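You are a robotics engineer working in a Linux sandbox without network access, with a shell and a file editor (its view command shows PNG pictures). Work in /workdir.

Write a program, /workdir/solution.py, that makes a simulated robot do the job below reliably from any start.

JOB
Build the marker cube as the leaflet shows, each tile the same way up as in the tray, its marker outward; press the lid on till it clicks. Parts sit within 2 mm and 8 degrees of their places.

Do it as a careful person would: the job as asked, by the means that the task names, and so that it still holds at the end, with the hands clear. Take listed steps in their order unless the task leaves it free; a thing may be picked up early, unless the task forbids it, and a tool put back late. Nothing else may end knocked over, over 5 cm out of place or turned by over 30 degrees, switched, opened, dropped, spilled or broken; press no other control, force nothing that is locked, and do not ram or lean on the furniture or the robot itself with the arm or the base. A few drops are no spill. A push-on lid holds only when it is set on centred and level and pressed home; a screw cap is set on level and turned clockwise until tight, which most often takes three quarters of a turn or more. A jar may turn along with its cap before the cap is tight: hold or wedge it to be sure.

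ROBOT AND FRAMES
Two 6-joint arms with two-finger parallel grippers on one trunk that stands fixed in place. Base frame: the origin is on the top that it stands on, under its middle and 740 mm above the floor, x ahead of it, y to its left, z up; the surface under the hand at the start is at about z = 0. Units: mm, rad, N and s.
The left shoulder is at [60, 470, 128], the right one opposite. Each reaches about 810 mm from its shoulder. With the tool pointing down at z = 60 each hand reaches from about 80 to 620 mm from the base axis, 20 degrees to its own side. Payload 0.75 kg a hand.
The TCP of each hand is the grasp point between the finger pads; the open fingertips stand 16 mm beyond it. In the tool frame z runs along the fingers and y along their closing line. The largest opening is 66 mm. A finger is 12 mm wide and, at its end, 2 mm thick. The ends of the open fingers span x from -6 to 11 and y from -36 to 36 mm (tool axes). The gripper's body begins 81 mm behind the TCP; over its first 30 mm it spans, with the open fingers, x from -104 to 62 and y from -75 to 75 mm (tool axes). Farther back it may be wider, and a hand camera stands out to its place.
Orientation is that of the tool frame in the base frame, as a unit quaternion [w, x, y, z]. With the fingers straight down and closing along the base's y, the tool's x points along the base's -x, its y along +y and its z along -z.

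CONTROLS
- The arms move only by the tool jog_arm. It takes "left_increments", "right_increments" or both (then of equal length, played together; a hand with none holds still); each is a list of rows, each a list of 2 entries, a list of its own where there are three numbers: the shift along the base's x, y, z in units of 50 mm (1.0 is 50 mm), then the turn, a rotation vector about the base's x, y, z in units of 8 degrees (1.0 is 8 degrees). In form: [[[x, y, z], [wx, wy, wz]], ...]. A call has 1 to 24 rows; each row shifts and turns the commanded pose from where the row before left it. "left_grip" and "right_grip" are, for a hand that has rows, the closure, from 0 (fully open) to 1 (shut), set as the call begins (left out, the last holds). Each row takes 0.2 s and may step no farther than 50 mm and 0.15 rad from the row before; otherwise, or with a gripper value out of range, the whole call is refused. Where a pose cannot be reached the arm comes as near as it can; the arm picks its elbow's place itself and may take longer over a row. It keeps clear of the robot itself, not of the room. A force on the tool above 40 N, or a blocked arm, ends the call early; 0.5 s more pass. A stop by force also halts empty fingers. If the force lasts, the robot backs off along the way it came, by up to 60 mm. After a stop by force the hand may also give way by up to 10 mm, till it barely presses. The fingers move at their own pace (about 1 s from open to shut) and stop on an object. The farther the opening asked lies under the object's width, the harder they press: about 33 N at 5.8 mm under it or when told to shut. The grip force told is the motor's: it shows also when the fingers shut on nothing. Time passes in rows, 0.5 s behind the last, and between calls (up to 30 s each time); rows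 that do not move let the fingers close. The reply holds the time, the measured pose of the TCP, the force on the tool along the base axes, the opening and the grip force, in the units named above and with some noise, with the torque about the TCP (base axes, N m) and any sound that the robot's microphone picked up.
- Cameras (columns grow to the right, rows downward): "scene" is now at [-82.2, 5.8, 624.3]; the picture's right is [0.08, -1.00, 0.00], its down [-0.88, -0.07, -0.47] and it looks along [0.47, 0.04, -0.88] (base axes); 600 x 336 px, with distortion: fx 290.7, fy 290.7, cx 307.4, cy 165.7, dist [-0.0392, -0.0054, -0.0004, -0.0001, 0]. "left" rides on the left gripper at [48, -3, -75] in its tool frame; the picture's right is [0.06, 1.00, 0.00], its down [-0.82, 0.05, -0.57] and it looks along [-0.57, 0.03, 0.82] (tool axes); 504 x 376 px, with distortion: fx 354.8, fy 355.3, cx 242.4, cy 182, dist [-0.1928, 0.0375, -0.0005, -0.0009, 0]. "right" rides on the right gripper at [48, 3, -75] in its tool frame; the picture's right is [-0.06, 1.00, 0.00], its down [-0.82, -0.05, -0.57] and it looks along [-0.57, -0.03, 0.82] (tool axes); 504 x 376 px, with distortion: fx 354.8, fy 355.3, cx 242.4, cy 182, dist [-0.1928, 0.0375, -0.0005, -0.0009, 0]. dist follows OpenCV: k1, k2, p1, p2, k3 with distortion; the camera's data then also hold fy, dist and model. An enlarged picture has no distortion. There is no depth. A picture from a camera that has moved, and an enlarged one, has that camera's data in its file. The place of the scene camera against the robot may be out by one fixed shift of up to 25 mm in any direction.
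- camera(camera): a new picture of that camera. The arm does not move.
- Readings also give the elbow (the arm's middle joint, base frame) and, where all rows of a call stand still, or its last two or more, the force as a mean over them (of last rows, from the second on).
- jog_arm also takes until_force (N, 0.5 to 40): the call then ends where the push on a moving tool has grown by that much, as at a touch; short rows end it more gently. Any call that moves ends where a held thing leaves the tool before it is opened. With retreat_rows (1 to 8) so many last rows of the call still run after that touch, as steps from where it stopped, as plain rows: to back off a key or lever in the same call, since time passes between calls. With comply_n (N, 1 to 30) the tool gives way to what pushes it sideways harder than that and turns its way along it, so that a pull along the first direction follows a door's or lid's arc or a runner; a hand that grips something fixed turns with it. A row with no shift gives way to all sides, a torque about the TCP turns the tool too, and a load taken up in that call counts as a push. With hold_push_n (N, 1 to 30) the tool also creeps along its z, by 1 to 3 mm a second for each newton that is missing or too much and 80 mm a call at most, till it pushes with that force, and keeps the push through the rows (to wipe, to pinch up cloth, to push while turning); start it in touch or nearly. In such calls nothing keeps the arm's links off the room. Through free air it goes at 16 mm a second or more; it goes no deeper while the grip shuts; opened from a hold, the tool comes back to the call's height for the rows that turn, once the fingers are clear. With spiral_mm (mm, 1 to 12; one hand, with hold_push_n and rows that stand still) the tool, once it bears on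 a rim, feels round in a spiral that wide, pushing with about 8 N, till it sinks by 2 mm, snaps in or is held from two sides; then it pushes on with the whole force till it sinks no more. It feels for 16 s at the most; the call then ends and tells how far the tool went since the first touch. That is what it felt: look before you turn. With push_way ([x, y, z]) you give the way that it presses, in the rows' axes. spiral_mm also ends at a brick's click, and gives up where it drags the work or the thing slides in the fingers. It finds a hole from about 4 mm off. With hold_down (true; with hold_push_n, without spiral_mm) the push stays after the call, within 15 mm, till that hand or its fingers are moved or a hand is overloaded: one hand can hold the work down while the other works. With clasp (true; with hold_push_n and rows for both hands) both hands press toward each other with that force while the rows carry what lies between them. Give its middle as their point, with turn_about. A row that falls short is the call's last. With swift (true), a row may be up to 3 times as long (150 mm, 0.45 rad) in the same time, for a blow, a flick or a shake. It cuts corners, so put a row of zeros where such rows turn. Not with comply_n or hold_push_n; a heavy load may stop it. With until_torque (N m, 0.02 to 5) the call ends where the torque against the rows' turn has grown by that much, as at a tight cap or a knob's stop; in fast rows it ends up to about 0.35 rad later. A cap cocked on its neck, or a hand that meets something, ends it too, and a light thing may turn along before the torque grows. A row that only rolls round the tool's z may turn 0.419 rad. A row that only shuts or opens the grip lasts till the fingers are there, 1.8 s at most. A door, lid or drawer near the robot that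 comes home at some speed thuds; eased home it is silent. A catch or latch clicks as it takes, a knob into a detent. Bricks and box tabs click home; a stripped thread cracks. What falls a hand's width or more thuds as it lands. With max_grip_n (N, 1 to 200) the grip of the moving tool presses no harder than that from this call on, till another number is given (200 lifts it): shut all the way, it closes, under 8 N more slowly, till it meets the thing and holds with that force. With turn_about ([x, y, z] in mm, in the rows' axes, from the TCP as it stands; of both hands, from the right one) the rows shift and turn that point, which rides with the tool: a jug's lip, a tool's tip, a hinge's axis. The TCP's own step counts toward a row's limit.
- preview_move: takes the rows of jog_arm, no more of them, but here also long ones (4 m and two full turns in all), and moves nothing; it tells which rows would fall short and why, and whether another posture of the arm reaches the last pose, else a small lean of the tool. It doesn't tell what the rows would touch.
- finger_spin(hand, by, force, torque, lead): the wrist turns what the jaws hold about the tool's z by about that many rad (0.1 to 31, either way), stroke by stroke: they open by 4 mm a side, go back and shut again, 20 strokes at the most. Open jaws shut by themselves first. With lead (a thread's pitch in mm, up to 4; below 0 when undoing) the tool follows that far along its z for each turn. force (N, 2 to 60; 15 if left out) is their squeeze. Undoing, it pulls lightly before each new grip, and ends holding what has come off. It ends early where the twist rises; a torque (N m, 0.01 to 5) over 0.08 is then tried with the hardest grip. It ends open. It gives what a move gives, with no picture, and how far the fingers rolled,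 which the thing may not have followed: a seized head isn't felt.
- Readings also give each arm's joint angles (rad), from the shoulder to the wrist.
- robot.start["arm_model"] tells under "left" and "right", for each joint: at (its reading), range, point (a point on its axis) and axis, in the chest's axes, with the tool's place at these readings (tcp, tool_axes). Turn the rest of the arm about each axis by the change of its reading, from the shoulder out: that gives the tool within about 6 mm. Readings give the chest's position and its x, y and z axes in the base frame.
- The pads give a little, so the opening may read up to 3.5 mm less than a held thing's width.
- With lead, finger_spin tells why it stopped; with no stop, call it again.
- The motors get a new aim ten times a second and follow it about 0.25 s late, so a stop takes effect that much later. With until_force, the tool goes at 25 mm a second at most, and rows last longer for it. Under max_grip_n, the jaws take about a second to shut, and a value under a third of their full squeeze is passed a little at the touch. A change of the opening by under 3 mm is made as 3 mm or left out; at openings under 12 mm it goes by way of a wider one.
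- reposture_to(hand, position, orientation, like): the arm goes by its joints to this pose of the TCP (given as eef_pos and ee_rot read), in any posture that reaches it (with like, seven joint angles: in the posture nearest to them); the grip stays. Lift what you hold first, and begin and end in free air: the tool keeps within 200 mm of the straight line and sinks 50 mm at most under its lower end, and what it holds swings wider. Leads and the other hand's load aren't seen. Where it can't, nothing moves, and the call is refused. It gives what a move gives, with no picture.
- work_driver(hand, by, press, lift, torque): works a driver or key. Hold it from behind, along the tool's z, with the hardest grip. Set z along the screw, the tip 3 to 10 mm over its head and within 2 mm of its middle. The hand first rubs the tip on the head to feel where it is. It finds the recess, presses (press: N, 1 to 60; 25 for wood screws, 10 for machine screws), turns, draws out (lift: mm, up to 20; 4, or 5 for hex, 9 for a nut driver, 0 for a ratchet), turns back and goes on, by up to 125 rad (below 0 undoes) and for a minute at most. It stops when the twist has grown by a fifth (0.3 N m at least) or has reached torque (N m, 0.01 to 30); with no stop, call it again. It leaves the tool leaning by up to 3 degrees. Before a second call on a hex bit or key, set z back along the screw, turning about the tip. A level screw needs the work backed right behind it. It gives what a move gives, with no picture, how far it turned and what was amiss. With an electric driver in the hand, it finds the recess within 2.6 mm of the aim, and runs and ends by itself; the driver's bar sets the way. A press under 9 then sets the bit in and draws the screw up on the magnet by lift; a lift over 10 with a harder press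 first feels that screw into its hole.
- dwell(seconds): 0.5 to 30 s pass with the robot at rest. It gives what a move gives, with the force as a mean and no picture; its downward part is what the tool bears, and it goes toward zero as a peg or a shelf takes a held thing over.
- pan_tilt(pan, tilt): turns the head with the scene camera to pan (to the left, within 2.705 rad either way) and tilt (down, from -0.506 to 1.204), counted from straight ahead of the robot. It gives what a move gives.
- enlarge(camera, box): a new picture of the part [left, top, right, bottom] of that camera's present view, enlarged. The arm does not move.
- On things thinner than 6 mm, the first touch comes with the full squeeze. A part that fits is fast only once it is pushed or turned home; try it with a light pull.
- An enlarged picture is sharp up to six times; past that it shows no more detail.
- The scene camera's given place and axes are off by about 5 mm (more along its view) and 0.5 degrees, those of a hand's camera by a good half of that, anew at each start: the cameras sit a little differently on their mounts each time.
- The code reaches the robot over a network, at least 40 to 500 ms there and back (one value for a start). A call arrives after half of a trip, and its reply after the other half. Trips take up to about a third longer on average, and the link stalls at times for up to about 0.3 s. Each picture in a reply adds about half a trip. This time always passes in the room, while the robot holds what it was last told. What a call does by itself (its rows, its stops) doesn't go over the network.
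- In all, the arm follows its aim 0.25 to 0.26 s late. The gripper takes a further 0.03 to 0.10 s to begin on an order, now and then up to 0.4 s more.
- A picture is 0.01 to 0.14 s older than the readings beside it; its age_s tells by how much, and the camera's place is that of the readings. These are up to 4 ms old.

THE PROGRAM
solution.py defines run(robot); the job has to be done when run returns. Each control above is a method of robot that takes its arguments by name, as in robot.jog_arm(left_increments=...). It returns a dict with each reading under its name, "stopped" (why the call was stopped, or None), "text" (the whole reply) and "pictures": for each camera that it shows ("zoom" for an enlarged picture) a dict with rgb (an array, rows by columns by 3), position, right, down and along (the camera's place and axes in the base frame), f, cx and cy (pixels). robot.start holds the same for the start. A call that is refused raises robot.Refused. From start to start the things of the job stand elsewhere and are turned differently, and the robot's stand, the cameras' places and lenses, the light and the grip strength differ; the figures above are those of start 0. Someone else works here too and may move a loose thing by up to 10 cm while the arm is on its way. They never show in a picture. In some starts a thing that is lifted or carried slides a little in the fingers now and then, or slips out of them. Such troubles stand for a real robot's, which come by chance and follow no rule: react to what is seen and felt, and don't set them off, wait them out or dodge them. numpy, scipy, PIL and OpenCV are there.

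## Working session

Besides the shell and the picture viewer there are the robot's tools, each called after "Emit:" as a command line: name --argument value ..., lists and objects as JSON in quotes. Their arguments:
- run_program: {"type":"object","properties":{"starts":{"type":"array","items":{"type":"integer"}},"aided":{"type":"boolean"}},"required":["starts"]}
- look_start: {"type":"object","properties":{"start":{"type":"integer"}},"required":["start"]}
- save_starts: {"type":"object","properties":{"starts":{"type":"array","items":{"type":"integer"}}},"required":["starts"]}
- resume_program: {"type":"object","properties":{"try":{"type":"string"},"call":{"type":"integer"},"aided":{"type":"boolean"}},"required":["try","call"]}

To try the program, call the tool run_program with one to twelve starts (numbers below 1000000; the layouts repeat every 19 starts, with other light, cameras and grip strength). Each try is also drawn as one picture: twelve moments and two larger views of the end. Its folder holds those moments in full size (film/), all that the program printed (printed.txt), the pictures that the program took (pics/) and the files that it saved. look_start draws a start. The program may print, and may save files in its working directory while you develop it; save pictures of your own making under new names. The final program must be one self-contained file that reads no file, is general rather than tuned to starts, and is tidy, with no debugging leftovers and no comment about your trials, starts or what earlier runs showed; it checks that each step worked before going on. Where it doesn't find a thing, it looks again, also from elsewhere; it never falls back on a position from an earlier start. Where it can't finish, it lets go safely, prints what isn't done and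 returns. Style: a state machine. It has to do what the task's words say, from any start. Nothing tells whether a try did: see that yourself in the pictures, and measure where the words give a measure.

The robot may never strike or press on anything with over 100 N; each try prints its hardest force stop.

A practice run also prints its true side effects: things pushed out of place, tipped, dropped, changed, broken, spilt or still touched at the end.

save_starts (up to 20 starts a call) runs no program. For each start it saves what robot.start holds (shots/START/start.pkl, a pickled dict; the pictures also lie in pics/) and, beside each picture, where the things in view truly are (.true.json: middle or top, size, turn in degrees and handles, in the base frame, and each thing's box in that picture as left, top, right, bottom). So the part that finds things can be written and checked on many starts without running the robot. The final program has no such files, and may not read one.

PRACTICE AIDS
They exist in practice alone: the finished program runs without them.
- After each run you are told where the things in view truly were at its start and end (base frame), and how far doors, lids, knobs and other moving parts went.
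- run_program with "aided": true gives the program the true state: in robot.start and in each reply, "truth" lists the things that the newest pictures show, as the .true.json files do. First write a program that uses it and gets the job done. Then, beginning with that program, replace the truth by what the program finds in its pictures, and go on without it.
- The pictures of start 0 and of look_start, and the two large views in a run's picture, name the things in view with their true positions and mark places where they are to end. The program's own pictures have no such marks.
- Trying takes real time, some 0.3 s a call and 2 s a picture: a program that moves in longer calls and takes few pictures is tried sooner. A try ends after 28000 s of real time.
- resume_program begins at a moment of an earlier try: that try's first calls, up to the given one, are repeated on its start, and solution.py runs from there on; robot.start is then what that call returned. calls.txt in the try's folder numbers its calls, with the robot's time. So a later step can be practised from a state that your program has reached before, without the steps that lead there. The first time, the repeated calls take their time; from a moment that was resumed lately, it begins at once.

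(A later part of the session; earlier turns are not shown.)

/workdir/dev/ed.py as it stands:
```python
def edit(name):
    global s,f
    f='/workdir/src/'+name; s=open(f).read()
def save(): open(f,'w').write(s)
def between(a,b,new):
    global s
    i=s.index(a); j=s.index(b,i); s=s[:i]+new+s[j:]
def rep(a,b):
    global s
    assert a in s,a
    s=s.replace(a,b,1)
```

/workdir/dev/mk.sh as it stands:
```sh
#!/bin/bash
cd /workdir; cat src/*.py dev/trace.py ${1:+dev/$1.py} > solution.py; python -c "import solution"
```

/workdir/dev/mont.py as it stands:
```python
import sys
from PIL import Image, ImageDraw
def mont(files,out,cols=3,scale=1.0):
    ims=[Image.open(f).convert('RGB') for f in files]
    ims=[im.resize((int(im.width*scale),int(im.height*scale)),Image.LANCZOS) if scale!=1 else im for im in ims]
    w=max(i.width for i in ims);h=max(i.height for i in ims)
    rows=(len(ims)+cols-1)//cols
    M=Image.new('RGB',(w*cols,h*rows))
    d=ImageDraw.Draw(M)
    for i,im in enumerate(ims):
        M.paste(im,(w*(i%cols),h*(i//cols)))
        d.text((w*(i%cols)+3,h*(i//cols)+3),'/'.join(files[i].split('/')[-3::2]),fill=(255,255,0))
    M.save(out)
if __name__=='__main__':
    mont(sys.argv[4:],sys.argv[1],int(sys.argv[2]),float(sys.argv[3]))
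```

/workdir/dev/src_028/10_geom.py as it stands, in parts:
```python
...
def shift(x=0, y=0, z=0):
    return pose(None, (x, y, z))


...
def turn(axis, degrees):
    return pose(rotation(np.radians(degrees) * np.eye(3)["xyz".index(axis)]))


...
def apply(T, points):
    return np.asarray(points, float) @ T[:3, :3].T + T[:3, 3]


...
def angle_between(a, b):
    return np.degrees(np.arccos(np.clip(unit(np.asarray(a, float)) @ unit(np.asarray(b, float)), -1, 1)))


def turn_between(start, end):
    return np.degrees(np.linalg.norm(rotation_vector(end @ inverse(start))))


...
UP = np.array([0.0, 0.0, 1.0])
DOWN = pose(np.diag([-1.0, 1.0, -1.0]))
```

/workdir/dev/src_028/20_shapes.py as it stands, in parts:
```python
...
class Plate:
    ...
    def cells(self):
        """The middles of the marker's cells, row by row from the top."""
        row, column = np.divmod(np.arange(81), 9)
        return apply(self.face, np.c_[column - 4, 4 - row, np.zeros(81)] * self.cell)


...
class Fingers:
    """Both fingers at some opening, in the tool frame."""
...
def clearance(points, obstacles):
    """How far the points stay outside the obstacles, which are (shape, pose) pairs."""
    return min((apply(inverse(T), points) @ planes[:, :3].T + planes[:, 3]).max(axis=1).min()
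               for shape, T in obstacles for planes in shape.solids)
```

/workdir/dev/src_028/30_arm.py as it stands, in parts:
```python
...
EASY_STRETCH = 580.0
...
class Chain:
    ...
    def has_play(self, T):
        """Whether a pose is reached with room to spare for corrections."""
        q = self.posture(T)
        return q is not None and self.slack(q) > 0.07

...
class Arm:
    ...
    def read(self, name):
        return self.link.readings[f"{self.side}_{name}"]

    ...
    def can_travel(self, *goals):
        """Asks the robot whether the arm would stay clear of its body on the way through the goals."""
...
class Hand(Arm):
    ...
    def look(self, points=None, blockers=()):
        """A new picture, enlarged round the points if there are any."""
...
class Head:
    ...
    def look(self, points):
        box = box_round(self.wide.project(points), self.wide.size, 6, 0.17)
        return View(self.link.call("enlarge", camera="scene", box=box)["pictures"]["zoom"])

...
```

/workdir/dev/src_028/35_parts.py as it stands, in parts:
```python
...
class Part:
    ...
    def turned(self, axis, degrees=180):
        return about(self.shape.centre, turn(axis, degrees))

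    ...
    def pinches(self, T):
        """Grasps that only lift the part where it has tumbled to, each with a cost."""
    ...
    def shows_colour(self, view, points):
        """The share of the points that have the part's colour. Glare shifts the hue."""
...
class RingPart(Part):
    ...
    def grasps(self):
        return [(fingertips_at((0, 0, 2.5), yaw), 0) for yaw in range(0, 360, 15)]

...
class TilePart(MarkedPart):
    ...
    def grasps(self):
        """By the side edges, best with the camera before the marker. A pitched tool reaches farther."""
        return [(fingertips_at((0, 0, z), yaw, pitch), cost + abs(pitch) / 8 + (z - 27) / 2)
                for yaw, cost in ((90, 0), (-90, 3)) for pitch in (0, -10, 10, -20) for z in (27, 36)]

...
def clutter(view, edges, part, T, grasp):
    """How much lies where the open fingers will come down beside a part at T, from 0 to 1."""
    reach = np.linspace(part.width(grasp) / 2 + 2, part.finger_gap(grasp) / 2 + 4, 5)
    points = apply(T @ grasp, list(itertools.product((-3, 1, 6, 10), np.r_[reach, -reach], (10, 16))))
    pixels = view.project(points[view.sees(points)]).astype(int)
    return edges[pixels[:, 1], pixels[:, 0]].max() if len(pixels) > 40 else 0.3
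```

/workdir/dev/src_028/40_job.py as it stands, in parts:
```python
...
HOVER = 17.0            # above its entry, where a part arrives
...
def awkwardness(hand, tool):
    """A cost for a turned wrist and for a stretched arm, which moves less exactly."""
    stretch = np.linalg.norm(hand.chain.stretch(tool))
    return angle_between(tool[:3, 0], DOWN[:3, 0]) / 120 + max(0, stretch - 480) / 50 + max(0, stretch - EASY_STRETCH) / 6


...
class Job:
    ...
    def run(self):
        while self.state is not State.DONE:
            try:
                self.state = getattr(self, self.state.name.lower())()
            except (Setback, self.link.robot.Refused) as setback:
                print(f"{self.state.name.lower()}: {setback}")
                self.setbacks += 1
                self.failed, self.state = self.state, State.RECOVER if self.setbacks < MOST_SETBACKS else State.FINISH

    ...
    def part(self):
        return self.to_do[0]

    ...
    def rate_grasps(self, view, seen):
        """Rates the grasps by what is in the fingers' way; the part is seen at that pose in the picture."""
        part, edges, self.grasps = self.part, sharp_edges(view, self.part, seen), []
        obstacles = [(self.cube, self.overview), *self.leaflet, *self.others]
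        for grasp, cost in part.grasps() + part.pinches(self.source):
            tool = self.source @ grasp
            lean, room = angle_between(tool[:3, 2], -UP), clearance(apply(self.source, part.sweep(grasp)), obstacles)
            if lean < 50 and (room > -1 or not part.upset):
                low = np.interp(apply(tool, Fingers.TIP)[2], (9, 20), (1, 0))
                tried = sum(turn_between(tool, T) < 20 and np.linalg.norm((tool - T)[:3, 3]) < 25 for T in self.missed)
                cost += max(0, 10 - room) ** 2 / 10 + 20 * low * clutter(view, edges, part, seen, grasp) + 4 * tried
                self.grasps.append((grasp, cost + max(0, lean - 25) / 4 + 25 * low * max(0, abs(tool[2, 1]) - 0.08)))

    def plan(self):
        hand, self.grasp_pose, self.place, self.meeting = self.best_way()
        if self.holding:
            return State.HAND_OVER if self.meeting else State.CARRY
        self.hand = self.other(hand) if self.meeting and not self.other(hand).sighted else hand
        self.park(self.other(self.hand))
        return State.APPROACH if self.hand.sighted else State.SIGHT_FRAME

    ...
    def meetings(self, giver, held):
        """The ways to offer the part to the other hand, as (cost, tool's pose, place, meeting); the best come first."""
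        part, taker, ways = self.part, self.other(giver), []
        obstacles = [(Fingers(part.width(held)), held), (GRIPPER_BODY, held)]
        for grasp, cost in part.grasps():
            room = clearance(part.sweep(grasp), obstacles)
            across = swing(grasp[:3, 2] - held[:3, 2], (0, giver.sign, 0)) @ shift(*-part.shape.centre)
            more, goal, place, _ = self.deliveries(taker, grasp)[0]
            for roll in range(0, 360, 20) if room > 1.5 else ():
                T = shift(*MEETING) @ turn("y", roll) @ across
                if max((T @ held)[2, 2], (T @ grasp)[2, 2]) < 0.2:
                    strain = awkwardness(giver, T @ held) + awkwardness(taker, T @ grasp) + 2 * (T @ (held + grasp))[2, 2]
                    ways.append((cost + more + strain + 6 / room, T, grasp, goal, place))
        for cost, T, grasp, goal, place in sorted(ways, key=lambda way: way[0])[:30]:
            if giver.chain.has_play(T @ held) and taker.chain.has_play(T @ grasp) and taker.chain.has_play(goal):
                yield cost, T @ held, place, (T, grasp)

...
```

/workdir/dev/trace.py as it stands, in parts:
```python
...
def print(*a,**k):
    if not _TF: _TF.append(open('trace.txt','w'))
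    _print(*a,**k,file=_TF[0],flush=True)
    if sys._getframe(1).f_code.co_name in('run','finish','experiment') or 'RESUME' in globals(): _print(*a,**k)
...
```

View /workdir/dev/a.png

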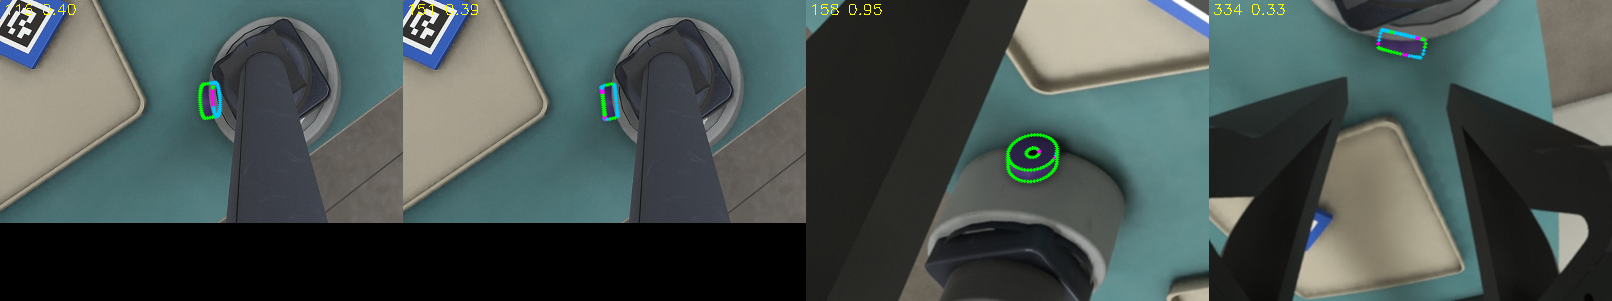

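```bash
cd /workdir; awk 'length>120 {print FILENAME":"FNR": "length": "$0}' src/*.py; cat dev/ed.py; python -m pyflakes --version 2>/dev/null; python -m pycodestyle --version 2>/dev/null
```

```text
src/25_vision.py:85: 124:         peak = (middle >= strength[:, :-2]) & (middle > strength[:, 2:]) & (middle > np.maximum(0.35, 1.5 * slant[:, 1:-1]))
src/25_vision.py:159: 127:         found.append((votes[row, column] / (len(pixels) + 20), shift(*apply(slid, shape.centre) - apply(T, shape.centre)) @ T))
src/35_parts.py:141: 129:         return [(self.shape.centre, UP, -4)] + [(self.shape.centre, apply(turn("z", yaw), level), 3) for yaw in (0, 45, 90, 135)]
src/35_parts.py:165: 124:         middle = apply(T if marked else T @ self.turned(self.FLIP), 0.8 * self.shape.cells() + 0.2 * self.shape.face[:3, 3])
src/40_job.py:48: 122:     return angle_between(tool[:3, 0], DOWN[:3, 0]) / 120 + max(0, stretch - 480) / 50 + max(0, stretch - EASY_STRETCH) / 6
src/40_job.py:254: 121:             if hand.chain.has_play(tool) and hand.chain.has_play(goal) and hand.can_travel(*way, shift(z=-HOVER) @ goal):
src/40_job.py:277: 122:                     strain = awkwardness(giver, T @ held) + awkwardness(taker, T @ grasp) + 2 * (T @ (held + grasp))[2, 2]
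src/40_job.py:383: 123:             view = taker.look(None if reach > 10 else apply(T, part.shape.corners), [(Fingers(self.hand.opening), giving)])
def edit(name):
    global s,f
    f='/workdir/src/'+name; s=open(f).read()
def save(): open(f,'w').write(s)
def between(a,b,new):
    global s
    i=s.index(a); j=s.index(b,i); s=s[:i]+new+s[j:]
def rep(a,b):
    global s
    assert a in s,a
    s=s.replace(a,b,1)
```

```bash
cd /workdir/dev; cat > ed5.py <<'E'
exec(open('ed.py').read())
edit('25_vision.py')
rep("""        peak = (middle >= strength[:, :-2]) & (middle > strength[:, 2:]) & (middle > np.maximum(0.35, 1.5 * slant[:, 1:-1]))
""","""        peak = (middle >= strength[:, :-2]) & (middle > strength[:, 2:])
        peak &= middle > np.maximum(0.35, 1.5 * slant[:, 1:-1])
""")
rep("""        found.append((votes[row, column] / (len(pixels) + 20), shift(*apply(slid, shape.centre) - apply(T, shape.centre)) @ T))
""","""        move = apply(slid, shape.centre) - apply(T, shape.centre)
        found.append((votes[row, column] / (len(pixels) + 20), shift(*move) @ T))
""")
save()
edit('35_parts.py')
rep("""        return [(self.shape.centre, UP, -4)] + [(self.shape.centre, apply(turn("z", yaw), level), 3) for yaw in (0, 45, 90, 135)]
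""","""        diameters = [(self.shape.centre, apply(turn("z", yaw), level), 3) for yaw in (0, 45, 90, 135)]
        return [(self.shape.centre, UP, -4), *diameters]
""")
rep("""        middle = apply(T if marked else T @ self.turned(self.FLIP), 0.8 * self.shape.cells() + 0.2 * self.shape.face[:3, 3])
        return int((self.shows_colour(view, middle) < 0.6) == marked)
""","""        middle = 0.8 * self.shape.cells() + 0.2 * self.shape.face[:3, 3]
        plain = self.shows_colour(view, apply(T if marked else T @ self.turned(self.FLIP), middle)) >= 0.6
        return int(plain != marked)
""")
save()
edit('40_job.py')
rep("""    return angle_between(tool[:3, 0], DOWN[:3, 0]) / 120 + max(0, stretch - 480) / 50 + max(0, stretch - EASY_STRETCH) / 6
""","""    twist = angle_between(tool[:3, 0], DOWN[:3, 0])
    return twist / 120 + max(0, stretch - 480) / 50 + max(0, stretch - EASY_STRETCH) / 6
""")
rep("""            if hand.chain.has_play(tool) and hand.chain.has_play(goal) and hand.can_travel(*way, shift(z=-HOVER) @ goal):
""","""            if all(map(hand.chain.has_play, (tool, goal))) and hand.can_travel(*way, shift(z=-HOVER) @ goal):
""")
between("""                if max((T @ held)[2, 2], (T @ grasp)[2, 2]) < 0.2:""","""        for cost, T, grasp, goal, place in sorted(ways""","""                giving, taking = T @ held, T @ grasp
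                if max(giving[2, 2], taking[2, 2]) < 0.2:
                    strain = awkwardness(giver, giving) + awkwardness(taker, taking) + 2 * (giving + taking)[2, 2]
                    ways.append((cost + more + strain + 6 / room, T, grasp, goal, place))
""")
rep("""            view = taker.look(None if reach > 10 else apply(T, part.shape.corners), [(Fingers(self.hand.opening), giving)])
""","""            corners = apply(T, part.shape.corners) if reach <= 10 else None
            view = taker.look(corners, [(Fingers(self.hand.opening), giving)])
""")
between("""        obstacles = [(self.cube, self.overview), *self.leaflet, *self.others]""","""    def plan(self):""","""        cube = [(self.cube, self.overview)]
        for grasp, cost in part.grasps() + part.pinches(self.source):
            tool, sweep = self.source @ grasp, apply(self.source, part.sweep(grasp))
            lean = angle_between(tool[:3, 2], -UP)
            if lean > 50 or part.upset and clearance(sweep, cube) < -1:
                continue
            room = clearance(sweep, cube + self.leaflet + self.others)
            low = np.interp(apply(tool, Fingers.TIP)[2], (9, 20), (1, 0))
            tried = sum(turn_between(tool, T) < 20 and np.linalg.norm((tool - T)[:3, 3]) < 25 for T in self.missed)
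            cost += max(0, 10 - room) ** 2 / 10 + 20 * low * clutter(view, edges, part, seen, grasp) + 4 * tried
            self.grasps.append((grasp, cost + max(0, lean - 25) / 4 + 25 * low * max(0, abs(tool[2, 1]) - 0.08)))

""")
rep("except (Setback, self.link.robot.Refused) as setback:\n                print(f\"{self.state","except (Setback, self.link.robot.Refused, np.linalg.LinAlgError, cv2.error) as setback:\n                print(f\"{self.state")
save()
E
python ed5.py; cd ..; awk 'length>120 {print FILENAME":"FNR": "length}' src/*.py; python dev/rs.py /workdir/runs/029_start5 97 stop
```

```text
resume at 97 ('@state', 'SURVEY') [('@part', 'motion sensor')]
```

Emit:
resume_program --try "029_start5" --call 97

```text
start 5: the program ran to its end; ended at 214 s after 28 calls; force stops 0; side effects: none; picture: runs/031_start5/film.png
truly, at the start (base frame, mm): cube frame middle [175.0, 78.0, 25.0], turned -86.0 degrees; brass ballast middle [98.0, 102.0, 7.0], turned -155.0 degrees; rubber damper middle [93.0, 282.0, 9.0], turned -90.0 degrees; motion sensor middle [185.0, 282.0, 9.0], turned -90.0 degrees; red marker tile middle [190.0, -98.0, 26.0], turned -90.0 degrees; green marker tile middle [100.0, -182.0, 26.0], turned -90.0 degrees; yellow marker tile middle [190.0, -182.0, 26.0], turned -90.0 degrees; orange marker tile middle [100.0, -98.0, 26.0], turned -90.0 degrees; cube lid middle [207.0, 197.0, 11.0], turned 45.0 degrees; marker cube leaflet middle [420.0, 1.0, 133.0], turned -92.0 degrees; marker tile tray middle [145.0, -140.0, 7.0], turned -90.0 degrees; cube core tray middle [145.0, 240.0, 6.0], turned -90.0 degrees
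truly, at the end (base frame, mm): cube frame middle [173.0, 80.0, 25.0], turned -86.0 degrees; brass ballast middle [173.0, 80.0, 13.0], turned -147.0 degrees; rubber damper middle [173.0, 80.0, 25.0], turned 1.0 degrees; motion sensor middle [173.0, 79.0, 34.0], turned -25.0 degrees; red marker tile middle [190.0, -98.0, 26.0], turned -90.0 degrees; green marker tile middle [100.0, -182.0, 26.0], turned -90.0 degrees; yellow marker tile middle [190.0, -182.0, 26.0], turned -90.0 degrees; orange marker tile middle [100.0, -98.0, 26.0], turned -90.0 degrees; cube lid middle [207.0, 198.0, 11.0], turned 45.0 degrees; cube core tray middle [145.0, 241.0, 6.0], turned -90.0 degrees; marker tile tray middle [145.0, -140.0, 7.0], turned -90.0 degrees; marker cube leaflet middle [420.0, 1.0, 133.0], turned -92.0 degrees
97 SURVEY motion sensor t=161
      100 best_frame [0.71] [169.09  81.79  11.92] yaw -85.7 tilt [-0.   0.1]
      101 recognise [0.71, 0.71, 0.58, 0.39, 0.39, 0.69, 0.91, 0.92, 0.91, 0.49, 0.39, 0.54, 0.91, 0.48, 0.9, 0.9, 0.9, 0.9, 0.9, 0.9, 0.9, 0.9, 0.9, 0.9, 0.9] [175.18 195.69  23.27] yaw -126.3 tilt [ 0.9 -2.9]
101 PLAN motion sensor t=165
   plan left  source [184.91 202.78   2.01] yaw -126.3 tilt [ 0.9 -2.9] tool yaw -6 tip [0.  0.  2.5] place yaw 4 pitch 0
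102 APPROACH motion sensor t=165
      104 recognise [0.44] None
      104 recognise [0.57, 0.73, 0.91, 0.92, 0.92, 0.91, 0.92, 0.92, 0.91, 0.92, 0.92, 0.91, 0.92, 0.92, 0.91, 0.92, 0.92, 0.91, 0.92, 0.92, 0.91, 0.92, 0.92, 0.91, 0.92] [181.59 198.01  13.83] yaw -0.0 tilt [ 1.5 -2.7]
104 PLAN motion sensor t=177
   plan left  source [175.89 196.42  17.56] yaw -0.0 tilt [ 1.5 -2.7] tool yaw -45 tip [0.  0.  2.5] place yaw 4 pitch 0
105 APPROACH motion sensor t=177
      107 recognise [0.86] [181.04 197.88  13.89] yaw -4.0 tilt [ 0.6 -3.2]
      109 approach Ring q 0.84 [181.75 197.98  15.06] yaw -4.0 tilt [-1.1 -2.3]
109 GRASP motion sensor t=189
   settle 1 left [0.63 0.16 0.62]
113 CARRY motion sensor t=196
      115 best_frame [0.92] [180.69  85.71  -2.88] yaw -85.5 tilt [0. 0.]
115 ENGAGE motion sensor t=200
   117 in frame [-1.28  0.21 16.18] yaw -0.1 tilt [0.1 0.3] z 45.18 F [0.7, -3.4, 6.6] tip [ 0.1  -0.14  3.36]
   settle 1 left [ 0.13 -0.35  3.29]
   120 in frame [0.31 0.23 6.89] yaw 0.2 tilt [ 1.5 -1.2] z 35.89 F [-1.2, 1.6, 4.1] tip [ 0.07 -0.11  3.45]
120 RELEASE motion sensor t=207
   122 in frame [0.13 0.22 1.86] yaw 0.0 tilt [0.2 0.5] z 30.86 F [5.0, -16.2, -2.1] tip [ 0.13 -0.11  3.41]
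123 INSPECT motion sensor t=211
      125 find_at_place Cube q 0.90 [180.21  85.66  -3.74] yaw -85.7 tilt [0.1 0.1]
      125 INSPECTED q 0.94 colour 0.96 [-0.1  -0.12  0.02] yaw 0.0 tilt [-0.2 -1. ]
```

```bash
cd /workdir; ls pics | head -20; ls runs | head -12; ls runs/001*/pics 2>/dev/null | head -40
```

```text
002_start1
003_start0
004_start0
005_start0
006_start3
007_start0
007_start1
007_start2
008_start4
008_start5
009_start6
010_start6
```

```bash
cd /workdir; cat > solution.py <<'E'
def run(robot):
    robot.jog_arm(left_increments=[[[-0.1,0.7,0],[0,0,0]]]*6,right_increments=[[[-0.1,-0.7,0],[0,0,0]]]*6)
    robot.pan_tilt(pan=0,tilt=0.8)
    p=robot.camera(camera='scene')['pictures']['scene']
    import numpy as np
    def px(P):
        d=np.array(P)-p['position']; z=d@p['along']
        return p['cx']+p['f']*(d@p['right'])/z, p['cy']+p['f']*(d@p['down'])/z
    u,v=px([420,0,133])
    robot.enlarge(camera='scene',box=[int(u-130),int(max(0,v-75)),int(u+130),int(max(0,v-75)+146)])
    for dx in(-60,60):
        for dy in(-30,30):
            robot.enlarge(camera='scene',box=[int(u+dx-65),int(max(0,v+dy-36)),int(u+dx+65),int(max(0,v+dy-36)+73)])
E
```

```text
(no output)
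```

```bash
cd /workdir; ls runs/002_start1/pics runs/003_start0/pics | head -60
```

```text
runs/002_start1/pics:
000_left.json
000_left.png
000_right.json
000_right.png
000_scene.json
000_scene.png

runs/003_start0/pics:
000_left.json
000_left.png
000_right.json
000_right.png
000_scene.json
000_scene.png
003_scene.json
003_scene.png
004_zoom.json
004_zoom.png
005_zoom.json
005_zoom.png
006_zoom.json
006_zoom.png
007_zoom.json
007_zoom.png
008_zoom.json
008_zoom.png
009_zoom.json
009_zoom.png
010_zoom.json
010_zoom.png
011_zoom.json
011_zoom.png
012_zoom.json
012_zoom.png
014_zoom.json
014_zoom.png
016_scene.json
016_scene.png
017_zoom.json
017_zoom.png
018_zoom.json
018_zoom.png
019_zoom.json
019_zoom.png
020_zoom.json
020_zoom.png
021_zoom.json
021_zoom.png
022_zoom.json
022_zoom.png
023_zoom.json
023_zoom.png
```

```bash
cd /workdir; dev/mk.sh; python dev/mont.py dev/a.png 3 0.85 runs/003_start0/pics/0{04,05,06,07,08,09,10,11,12}_zoom.png
```

```text
(no output)
```

View /workdir/dev/a.png

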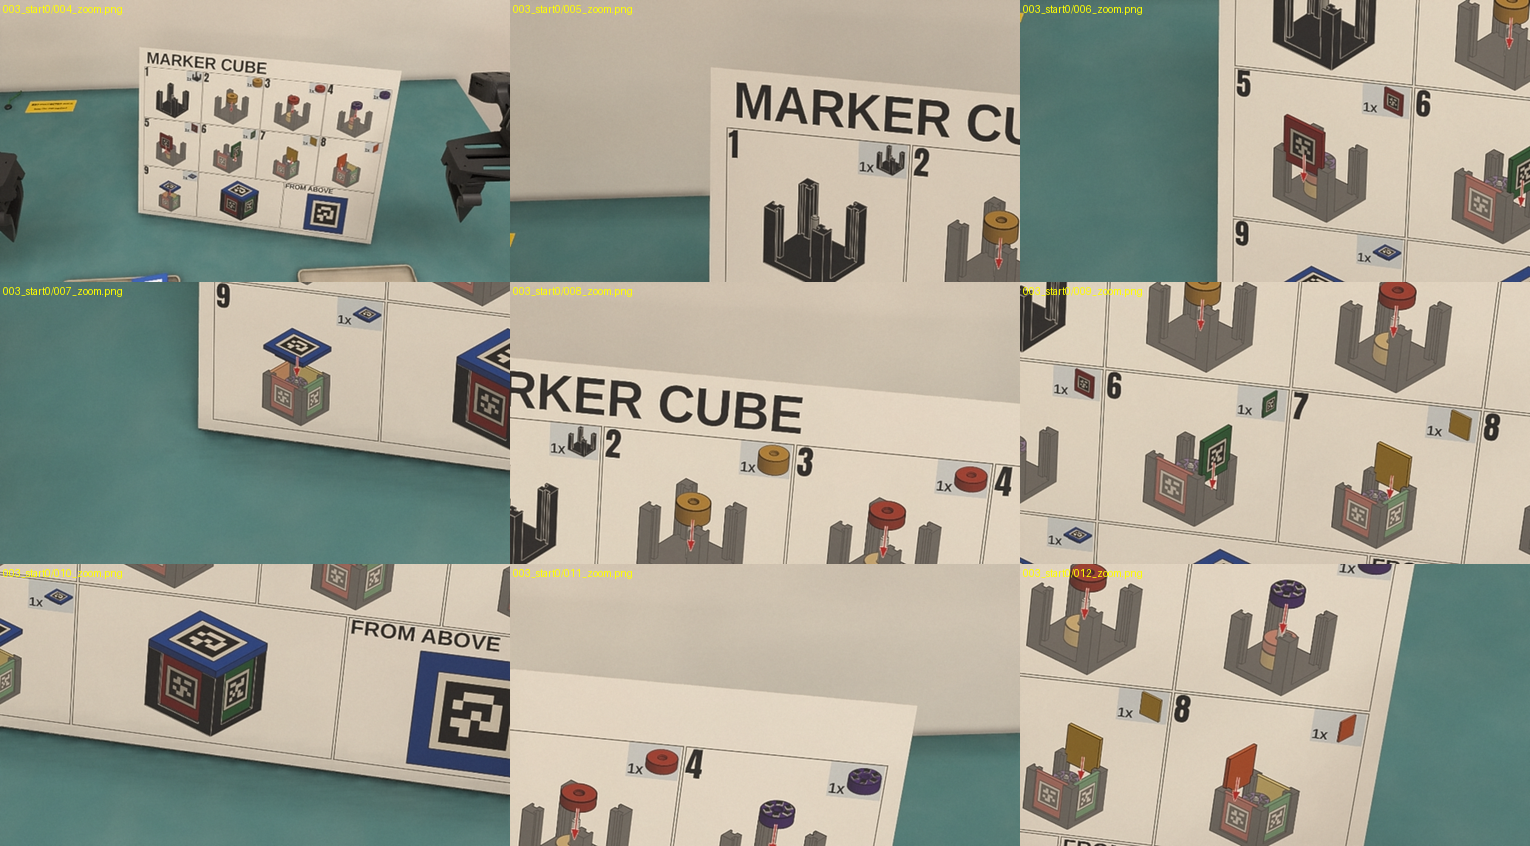

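Emit:
run_program --starts '[82,83,84,85,86,87,88,89,90,91,92,93]'

```text
start 82: the program ran to its end; ended at 331 s after 235 calls; force stops 0; side effects: none; picture: runs/032_start82/film.png
truly, at the start (base frame, mm): cube frame middle [182.0, -6.0, 25.0], turned -86.0 degrees; brass ballast middle [110.0, 25.0, 7.0], turned 11.0 degrees; rubber damper middle [93.0, 232.0, 9.0], turned -90.0 degrees; motion sensor middle [185.0, 232.0, 9.0], turned -90.0 degrees; red marker tile middle [188.0, -151.0, 26.0], turned -87.0 degrees; green marker tile middle [102.0, -239.0, 26.0], turned -87.0 degrees; yellow marker tile middle [192.0, -235.0, 26.0], turned -87.0 degrees; orange marker tile middle [98.0, -155.0, 26.0], turned -87.0 degrees; cube lid middle [164.0, 152.0, 11.0], turned -56.0 degrees; marker cube leaflet middle [399.0, 50.0, 133.0], turned -97.0 degrees; marker tile tray middle [145.0, -195.0, 7.0], turned -87.0 degrees; cube core tray middle [145.0, 190.0, 6.0], turned -90.0 degrees
truly, at the end (base frame, mm): cube frame middle [182.0, -5.0, 25.0], turned -87.0 degrees; red marker tile middle [158.0, -5.0, 28.0], turned -87.0 degrees; cube lid middle [182.0, -5.0, 50.0], turned -87.0 degrees; cube core tray middle [145.0, 190.0, 6.0], turned -90.0 degrees; marker tile tray middle [145.0, -196.0, 7.0], turned -87.0 degrees; marker cube leaflet middle [399.0, 50.0, 133.0], turned -97.0 degrees
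the cube is built

start 83: the program ran to its end; ended at 459 s after 274 calls; force stops 0; side effects: none; picture: runs/032_start83/film.png
truly, at the start (base frame, mm): cube frame middle [170.0, -27.0, 25.0], turned -113.0 degrees; brass ballast middle [67.0, 157.0, 11.0], turned 95.0 degrees; rubber damper middle [93.0, 232.0, 9.0], turned -90.0 degrees; motion sensor middle [185.0, 232.0, 9.0], turned -90.0 degrees; red marker tile middle [195.0, -153.0, 26.0], turned -88.0 degrees; green marker tile middle [108.0, -240.0, 26.0], turned -88.0 degrees; yellow marker tile middle [198.0, -237.0, 26.0], turned -88.0 degrees; orange marker tile middle [105.0, -156.0, 26.0], turned -88.0 degrees; cube lid middle [185.0, 152.0, 11.0], turned -90.0 degrees; marker cube leaflet middle [416.0, 40.0, 133.0], turned -100.0 degrees; cube core tray middle [145.0, 190.0, 6.0], turned -90.0 degrees; marker tile tray middle [151.0, -197.0, 7.0], turned -88.0 degrees
truly, at the end (base frame, mm): cube frame middle [169.0, -28.0, 25.0], turned -114.0 degrees; red marker tile middle [148.0, -19.0, 28.0], turned -114.0 degrees; cube lid middle [169.0, -28.0, 50.0], turned -114.0 degrees; marker tile tray middle [152.0, -196.0, 7.0], turned -88.0 degrees; cube core tray middle [145.0, 190.0, 6.0], turned -90.0 degrees; marker cube leaflet middle [416.0, 40.0, 133.0], turned -100.0 degrees
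approach: the lid is not where it was
the cube is built

start 84: the program ran to its end; ended at 458 s after 274 calls; force stops 0; side effects: none; picture: runs/032_start84/film.png
truly, at the start (base frame, mm): cube frame middle [200.0, 42.0, 25.0], turned -76.0 degrees; brass ballast middle [98.0, 50.0, 7.0], turned -73.0 degrees; rubber damper middle [93.0, 232.0, 9.0], turned -90.0 degrees; motion sensor middle [185.0, 232.0, 9.0], turned -90.0 degrees; red marker tile middle [190.0, -148.0, 26.0], turned -90.0 degrees; green marker tile middle [100.0, -232.0, 26.0], turned -90.0 degrees; yellow marker tile middle [190.0, -232.0, 26.0], turned -90.0 degrees; orange marker tile middle [100.0, -148.0, 26.0], turned -90.0 degrees; cube lid middle [95.0, 153.0, 11.0], turned -18.0 degrees; marker cube leaflet middle [443.0, 88.0, 133.0], turned -90.0 degrees; marker tile tray middle [145.0, -190.0, 7.0], turned -90.0 degrees; cube core tray middle [145.0, 190.0, 6.0], turned -90.0 degrees
truly, at the end (base frame, mm): cube frame middle [212.0, -47.0, 25.0], turned -77.0 degrees; brass ballast middle [212.0, -47.0, 13.0], turned -65.0 degrees; red marker tile middle [189.0, -52.0, 28.0], turned -77.0 degrees; orange marker tile middle [207.0, -23.0, 28.0], turned -167.0 degrees; cube lid middle [212.0, -47.0, 50.0], turned -77.0 degrees; marker tile tray middle [145.0, -191.0, 7.0], turned -90.0 degrees; cube core tray middle [145.0, 190.0, 6.0], turned -90.0 degrees; marker cube leaflet middle [443.0, 88.0, 133.0], turned -90.0 degrees
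sight_frame: the frame is not where it was
the cube is built

start 85: the program ran to its end; ended at 403 s after 268 calls; force stops 0; side effects: none; picture: runs/032_start85/film.png
truly, at the start (base frame, mm): cube frame middle [145.0, 28.0, 25.0], turned -117.0 degrees; brass ballast middle [133.0, 190.0, 11.0], turned 99.0 degrees; rubber damper middle [93.0, 282.0, 9.0], turned -90.0 degrees; motion sensor middle [185.0, 282.0, 9.0], turned -90.0 degrees; red marker tile middle [190.0, -98.0, 26.0], turned -90.0 degrees; green marker tile middle [100.0, -182.0, 26.0], turned -90.0 degrees; yellow marker tile middle [190.0, -182.0, 26.0], turned -90.0 degrees; orange marker tile middle [100.0, -98.0, 26.0], turned -90.0 degrees; cube lid middle [205.0, 194.0, 11.0], turned -19.0 degrees; marker cube leaflet middle [454.0, 64.0, 133.0], turned -70.0 degrees; marker tile tray middle [145.0, -140.0, 7.0], turned -90.0 degrees; cube core tray middle [145.0, 240.0, 6.0], turned -90.0 degrees
truly, at the end (base frame, mm): cube frame middle [145.0, 28.0, 25.0], turned -117.0 degrees; red marker tile middle [123.0, 39.0, 28.0], turned -117.0 degrees; green marker tile middle [134.0, 7.0, 28.0], turned -27.0 degrees; orange marker tile middle [155.0, 50.0, 28.0], turned 153.0 degrees; cube lid middle [145.0, 28.0, 50.0], turned -117.0 degrees; cube core tray middle [145.0, 240.0, 6.0], turned -90.0 degrees; marker tile tray middle [145.0, -139.0, 7.0], turned -90.0 degrees; marker cube leaflet middle [454.0, 64.0, 133.0], turned -70.0 degrees
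approach: the rubber damper is not where it was
the cube is built

start 86: the program ran to its end; ended at 344 s after 242 calls; force stops 0; side effects: none; picture: runs/032_start86/film.png
truly, at the start (base frame, mm): cube frame middle [192.0, -30.0, 25.0], turned -120.0 degrees; brass ballast middle [87.0, 52.0, 7.0], turned 18.0 degrees; rubber damper middle [98.0, 239.0, 9.0], turned -92.0 degrees; motion sensor middle [190.0, 235.0, 9.0], turned -92.0 degrees; red marker tile middle [208.0, -152.0, 26.0], turned -89.0 degrees; green marker tile middle [119.0, -237.0, 26.0], turned -89.0 degrees; yellow marker tile middle [209.0, -236.0, 26.0], turned -89.0 degrees; orange marker tile middle [118.0, -153.0, 26.0], turned -89.0 degrees; cube lid middle [156.0, 150.0, 11.0], turned 140.0 degrees; marker cube leaflet middle [427.0, 6.0, 133.0], turned -92.0 degrees; marker tile tray middle [164.0, -195.0, 7.0], turned -89.0 degrees; cube core tray middle [149.0, 195.0, 6.0], turned -92.0 degrees
truly, at the end (base frame, mm): cube frame middle [191.0, -30.0, 25.0], turned -121.0 degrees; brass ballast middle [191.0, -30.0, 13.0], turned -15.0 degrees; rubber damper middle [191.0, -30.0, 25.0], turned -117.0 degrees; red marker tile middle [171.0, -18.0, 28.0], turned -121.0 degrees; green marker tile middle [179.0, -50.0, 28.0], turned -31.0 degrees; cube lid middle [191.0, -30.0, 50.0], turned -121.0 degrees; marker tile tray middle [164.0, -194.0, 7.0], turned -90.0 degrees; cube core tray middle [149.0, 195.0, 6.0], turned -92.0 degrees; marker cube leaflet middle [427.0, 6.0, 133.0], turned -92.0 degrees
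the cube is built

start 87: the program ran to its end; ended at 353 s after 263 calls; force stops 0; side effects: none; picture: runs/032_start87/film.png
truly, at the start (base frame, mm): cube frame middle [211.0, 3.0, 25.0], turned -75.0 degrees; brass ballast middle [90.0, -22.0, 7.0], turned 57.0 degrees; rubber damper middle [95.0, 238.0, 9.0], turned -93.0 degrees; motion sensor middle [187.0, 234.0, 9.0], turned -93.0 degrees; red marker tile middle [205.0, -141.0, 26.0], turned -89.0 degrees; green marker tile middle [116.0, -227.0, 26.0], turned -89.0 degrees; yellow marker tile middle [206.0, -225.0, 26.0], turned -89.0 degrees; orange marker tile middle [115.0, -143.0, 26.0], turned -89.0 degrees; cube lid middle [118.0, 135.0, 11.0], turned 88.0 degrees; marker cube leaflet middle [463.0, 28.0, 133.0], turned -93.0 degrees; marker tile tray middle [160.0, -184.0, 7.0], turned -89.0 degrees; cube core tray middle [145.0, 194.0, 6.0], turned -93.0 degrees
truly, at the end (base frame, mm): cube frame middle [293.0, -51.0, 25.0], turned -78.0 degrees; red marker tile middle [270.0, -56.0, 28.0], turned -78.0 degrees; green marker tile middle [298.0, -75.0, 28.0], turned 12.0 degrees; orange marker tile middle [288.0, -28.0, 28.0], turned -168.0 degrees; cube lid middle [293.0, -51.0, 50.0], turned -78.0 degrees; cube core tray middle [145.0, 194.0, 6.0], turned -93.0 degrees; marker tile tray middle [160.0, -185.0, 7.0], turned -89.0 degrees; marker cube leaflet middle [463.0, 28.0, 133.0], turned -93.0 degrees
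sight_frame: the frame is not where it was
the cube is built

start 88: the program ran to its end; ended at 343 s after 257 calls; force stops 0; side effects: none; picture: runs/032_start88/film.png
truly, at the start (base frame, mm): cube frame middle [185.0, -18.0, 25.0], turned -95.0 degrees; brass ballast middle [116.0, 26.0, 7.0], turned -99.0 degrees; rubber damper middle [96.0, 234.0, 9.0], turned -92.0 degrees; motion sensor middle [188.0, 231.0, 9.0], turned -92.0 degrees; red marker tile middle [190.0, -148.0, 26.0], turned -90.0 degrees; green marker tile middle [100.0, -232.0, 26.0], turned -90.0 degrees; yellow marker tile middle [190.0, -232.0, 26.0], turned -90.0 degrees; orange marker tile middle [100.0, -148.0, 26.0], turned -90.0 degrees; cube lid middle [185.0, 151.0, 11.0], turned -92.0 degrees; marker cube leaflet middle [451.0, 59.0, 133.0], turned -87.0 degrees; marker tile tray middle [145.0, -190.0, 7.0], turned -90.0 degrees; cube core tray middle [147.0, 190.0, 6.0], turned -92.0 degrees
truly, at the end (base frame, mm): cube frame middle [183.0, -15.0, 25.0], turned -96.0 degrees; red marker tile middle [159.0, -13.0, 28.0], turned -96.0 degrees; cube lid middle [183.0, -15.0, 50.0], turned -96.0 degrees; cube core tray middle [147.0, 190.0, 6.0], turned -92.0 degrees; marker tile tray middle [145.0, -191.0, 7.0], turned -90.0 degrees; marker cube leaflet middle [451.0, 59.0, 133.0], turned -87.0 degrees
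the cube is built

start 89: the program ran to its end; ended at 339 s after 275 calls; force stops 0; side effects: none; picture: runs/032_start89/film.png
truly, at the start (base frame, mm): cube frame middle [200.0, 39.0, 25.0], turned -90.0 degrees; brass ballast middle [87.0, 44.0, 7.0], turned 4.0 degrees; rubber damper middle [101.0, 232.0, 9.0], turned -91.0 degrees; motion sensor middle [193.0, 230.0, 9.0], turned -91.0 degrees; red marker tile middle [191.0, -141.0, 26.0], turned -89.0 degrees; green marker tile middle [103.0, -226.0, 26.0], turned -89.0 degrees; yellow marker tile middle [193.0, -225.0, 26.0], turned -89.0 degrees; orange marker tile middle [101.0, -142.0, 26.0], turned -89.0 degrees; cube lid middle [191.0, 150.0, 11.0], turned -91.0 degrees; marker cube leaflet middle [395.0, -31.0, 133.0], turned -89.0 degrees; marker tile tray middle [147.0, -183.0, 7.0], turned -89.0 degrees; cube core tray middle [152.0, 189.0, 6.0], turned -91.0 degrees
truly, at the end (base frame, mm): cube frame middle [196.0, 39.0, 25.0], turned -89.0 degrees; brass ballast middle [196.0, 39.0, 13.0], turned 5.0 degrees; rubber damper middle [196.0, 39.0, 25.0], turned -85.0 degrees; red marker tile middle [173.0, 39.0, 28.0], turned -89.0 degrees; cube lid middle [196.0, 39.0, 50.0], turned -89.0 degrees; cube core tray middle [152.0, 189.0, 6.0], turned -91.0 degrees; marker tile tray middle [147.0, -183.0, 7.0], turned -89.0 degrees; marker cube leaflet middle [395.0, -31.0, 133.0], turned -89.0 degrees
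approach: the lid is not where it was
the cube is built

start 90: the program ran to its end; ended at 506 s after 278 calls; force stops 0; side effects: none; picture: runs/032_start90/film.png
truly, at the start (base frame, mm): cube frame middle [101.0, 8.0, 25.0], turned -78.0 degrees; brass ballast middle [65.0, 156.0, 11.0], turned 67.0 degrees; rubber damper middle [61.0, 226.0, 9.0], turned -89.0 degrees; motion sensor middle [153.0, 227.0, 9.0], turned -89.0 degrees; red marker tile middle [150.0, -150.0, 26.0], turned -88.0 degrees; green marker tile middle [63.0, -237.0, 26.0], turned -88.0 degrees; yellow marker tile middle [153.0, -234.0, 26.0], turned -88.0 degrees; orange marker tile middle [60.0, -153.0, 26.0], turned -88.0 degrees; cube lid middle [155.0, 147.0, 11.0], turned -89.0 degrees; marker cube leaflet middle [418.0, -47.0, 133.0], turned -87.0 degrees; cube core tray middle [114.0, 185.0, 6.0], turned -89.0 degrees; marker tile tray middle [106.0, -193.0, 7.0], turned -88.0 degrees
truly, at the end (base frame, mm): cube frame middle [96.0, -46.0, 25.0], turned -79.0 degrees; red marker tile middle [73.0, -51.0, 28.0], turned -79.0 degrees; cube lid middle [96.0, -46.0, 50.0], turned -79.0 degrees; cube core tray middle [114.0, 185.0, 6.0], turned -89.0 degrees; marker tile tray middle [106.0, -193.0, 7.0], turned -88.0 degrees; marker cube leaflet middle [418.0, -47.0, 133.0], turned -87.0 degrees
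sight_frame: the frame is not where it was
carry: stopped in row 5 (left hand): the held thing left the tool; the commanded pose is now the measured one
inspect: the brass ballast is not at its place
the cube is built

start 91: the program ran to its end; ended at 354 s after 249 calls; force stops 0; side effects: none; picture: runs/032_start91/film.png
truly, at the start (base frame, mm): cube frame middle [213.0, -20.0, 25.0], turned -78.0 degrees; brass ballast middle [65.0, 139.0, 11.0], turned -64.0 degrees; rubber damper middle [93.0, 232.0, 9.0], turned -90.0 degrees; motion sensor middle [185.0, 232.0, 9.0], turned -90.0 degrees; red marker tile middle [197.0, -145.0, 26.0], turned -90.0 degrees; green marker tile middle [108.0, -230.0, 26.0], turned -90.0 degrees; yellow marker tile middle [198.0, -229.0, 26.0], turned -90.0 degrees; orange marker tile middle [107.0, -146.0, 26.0], turned -90.0 degrees; cube lid middle [162.0, 142.0, 11.0], turned 99.0 degrees; marker cube leaflet middle [403.0, 5.0, 133.0], turned -88.0 degrees; marker tile tray middle [152.0, -187.0, 7.0], turned -90.0 degrees; cube core tray middle [145.0, 190.0, 6.0], turned -90.0 degrees
truly, at the end (base frame, mm): cube frame middle [211.0, -18.0, 25.0], turned -78.0 degrees; brass ballast middle [211.0, -17.0, 13.0], turned -59.0 degrees; rubber damper middle [211.0, -17.0, 25.0], turned -79.0 degrees; red marker tile middle [188.0, -22.0, 28.0], turned -79.0 degrees; cube lid middle [211.0, -18.0, 50.0], turned -79.0 degrees; cube core tray middle [145.0, 190.0, 6.0], turned -90.0 degrees; marker tile tray middle [152.0, -191.0, 7.0], turned -89.0 degrees; marker cube leaflet middle [403.0, 5.0, 133.0], turned -88.0 degrees
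the cube is built

start 92: the program ran to its end; ended at 331 s after 257 calls; force stops 0; side effects: none; picture: runs/032_start92/film.png
truly, at the start (base frame, mm): cube frame middle [204.0, -13.0, 25.0], turned -72.0 degrees; brass ballast middle [110.0, 22.0, 7.0], turned 60.0 degrees; rubber damper middle [93.0, 232.0, 9.0], turned -90.0 degrees; motion sensor middle [185.0, 232.0, 9.0], turned -90.0 degrees; red marker tile middle [190.0, -148.0, 26.0], turned -90.0 degrees; green marker tile middle [100.0, -232.0, 26.0], turned -90.0 degrees; yellow marker tile middle [190.0, -232.0, 26.0], turned -90.0 degrees; orange marker tile middle [100.0, -148.0, 26.0], turned -90.0 degrees; cube lid middle [206.0, 160.0, 11.0], turned -77.0 degrees; marker cube leaflet middle [442.0, 6.0, 133.0], turned -108.0 degrees; cube core tray middle [145.0, 190.0, 6.0], turned -90.0 degrees; marker tile tray middle [145.0, -190.0, 7.0], turned -90.0 degrees
truly, at the end (base frame, mm): cube frame middle [204.0, -16.0, 25.0], turned -72.0 degrees; brass ballast middle [205.0, -16.0, 13.0], turned 72.0 degrees; rubber damper middle [205.0, -16.0, 25.0], turned -72.0 degrees; red marker tile middle [182.0, -23.0, 28.0], turned -72.0 degrees; cube lid middle [204.0, -16.0, 50.0], turned -72.0 degrees; cube core tray middle [145.0, 190.0, 6.0], turned -90.0 degrees; marker tile tray middle [145.0, -191.0, 7.0], turned -89.0 degrees; marker cube leaflet middle [442.0, 6.0, 133.0], turned -108.0 degrees
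the cube is built

start 93: the program ran to its end; ended at 357 s after 275 calls; force stops 0; side effects: none; picture: runs/032_start93/film.png
truly, at the start (base frame, mm): cube frame middle [171.0, 26.0, 25.0], turned -75.0 degrees; brass ballast middle [68.0, 168.0, 11.0], turned 71.0 degrees; rubber damper middle [93.0, 232.0, 9.0], turned -90.0 degrees; motion sensor middle [185.0, 232.0, 9.0], turned -90.0 degrees; red marker tile middle [190.0, -148.0, 26.0], turned -90.0 degrees; green marker tile middle [100.0, -232.0, 26.0], turned -90.0 degrees; yellow marker tile middle [190.0, -232.0, 26.0], turned -90.0 degrees; orange marker tile middle [100.0, -148.0, 26.0], turned -90.0 degrees; cube lid middle [196.0, 134.0, 11.0], turned -94.0 degrees; marker cube leaflet middle [416.0, -3.0, 133.0], turned -104.0 degrees; marker tile tray middle [145.0, -190.0, 7.0], turned -90.0 degrees; cube core tray middle [145.0, 190.0, 6.0], turned -90.0 degrees
truly, at the end (base frame, mm): cube frame middle [253.0, -25.0, 25.0], turned -74.0 degrees; brass ballast middle [253.0, -25.0, 13.0], turned 92.0 degrees; rubber damper middle [253.0, -25.0, 25.0], turned -88.0 degrees; red marker tile middle [230.0, -31.0, 28.0], turned -74.0 degrees; orange marker tile middle [247.0, -1.0, 28.0], turned -164.0 degrees; cube lid middle [253.0, -25.0, 50.0], turned -74.0 degrees; marker tile tray middle [145.0, -191.0, 7.0], turned -90.0 degrees; cube core tray middle [145.0, 190.0, 6.0], turned -90.0 degrees; marker cube leaflet middle [416.0, -3.0, 133.0], turned -104.0 degrees
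sight_frame: the frame is not where it was
the cube is built
```

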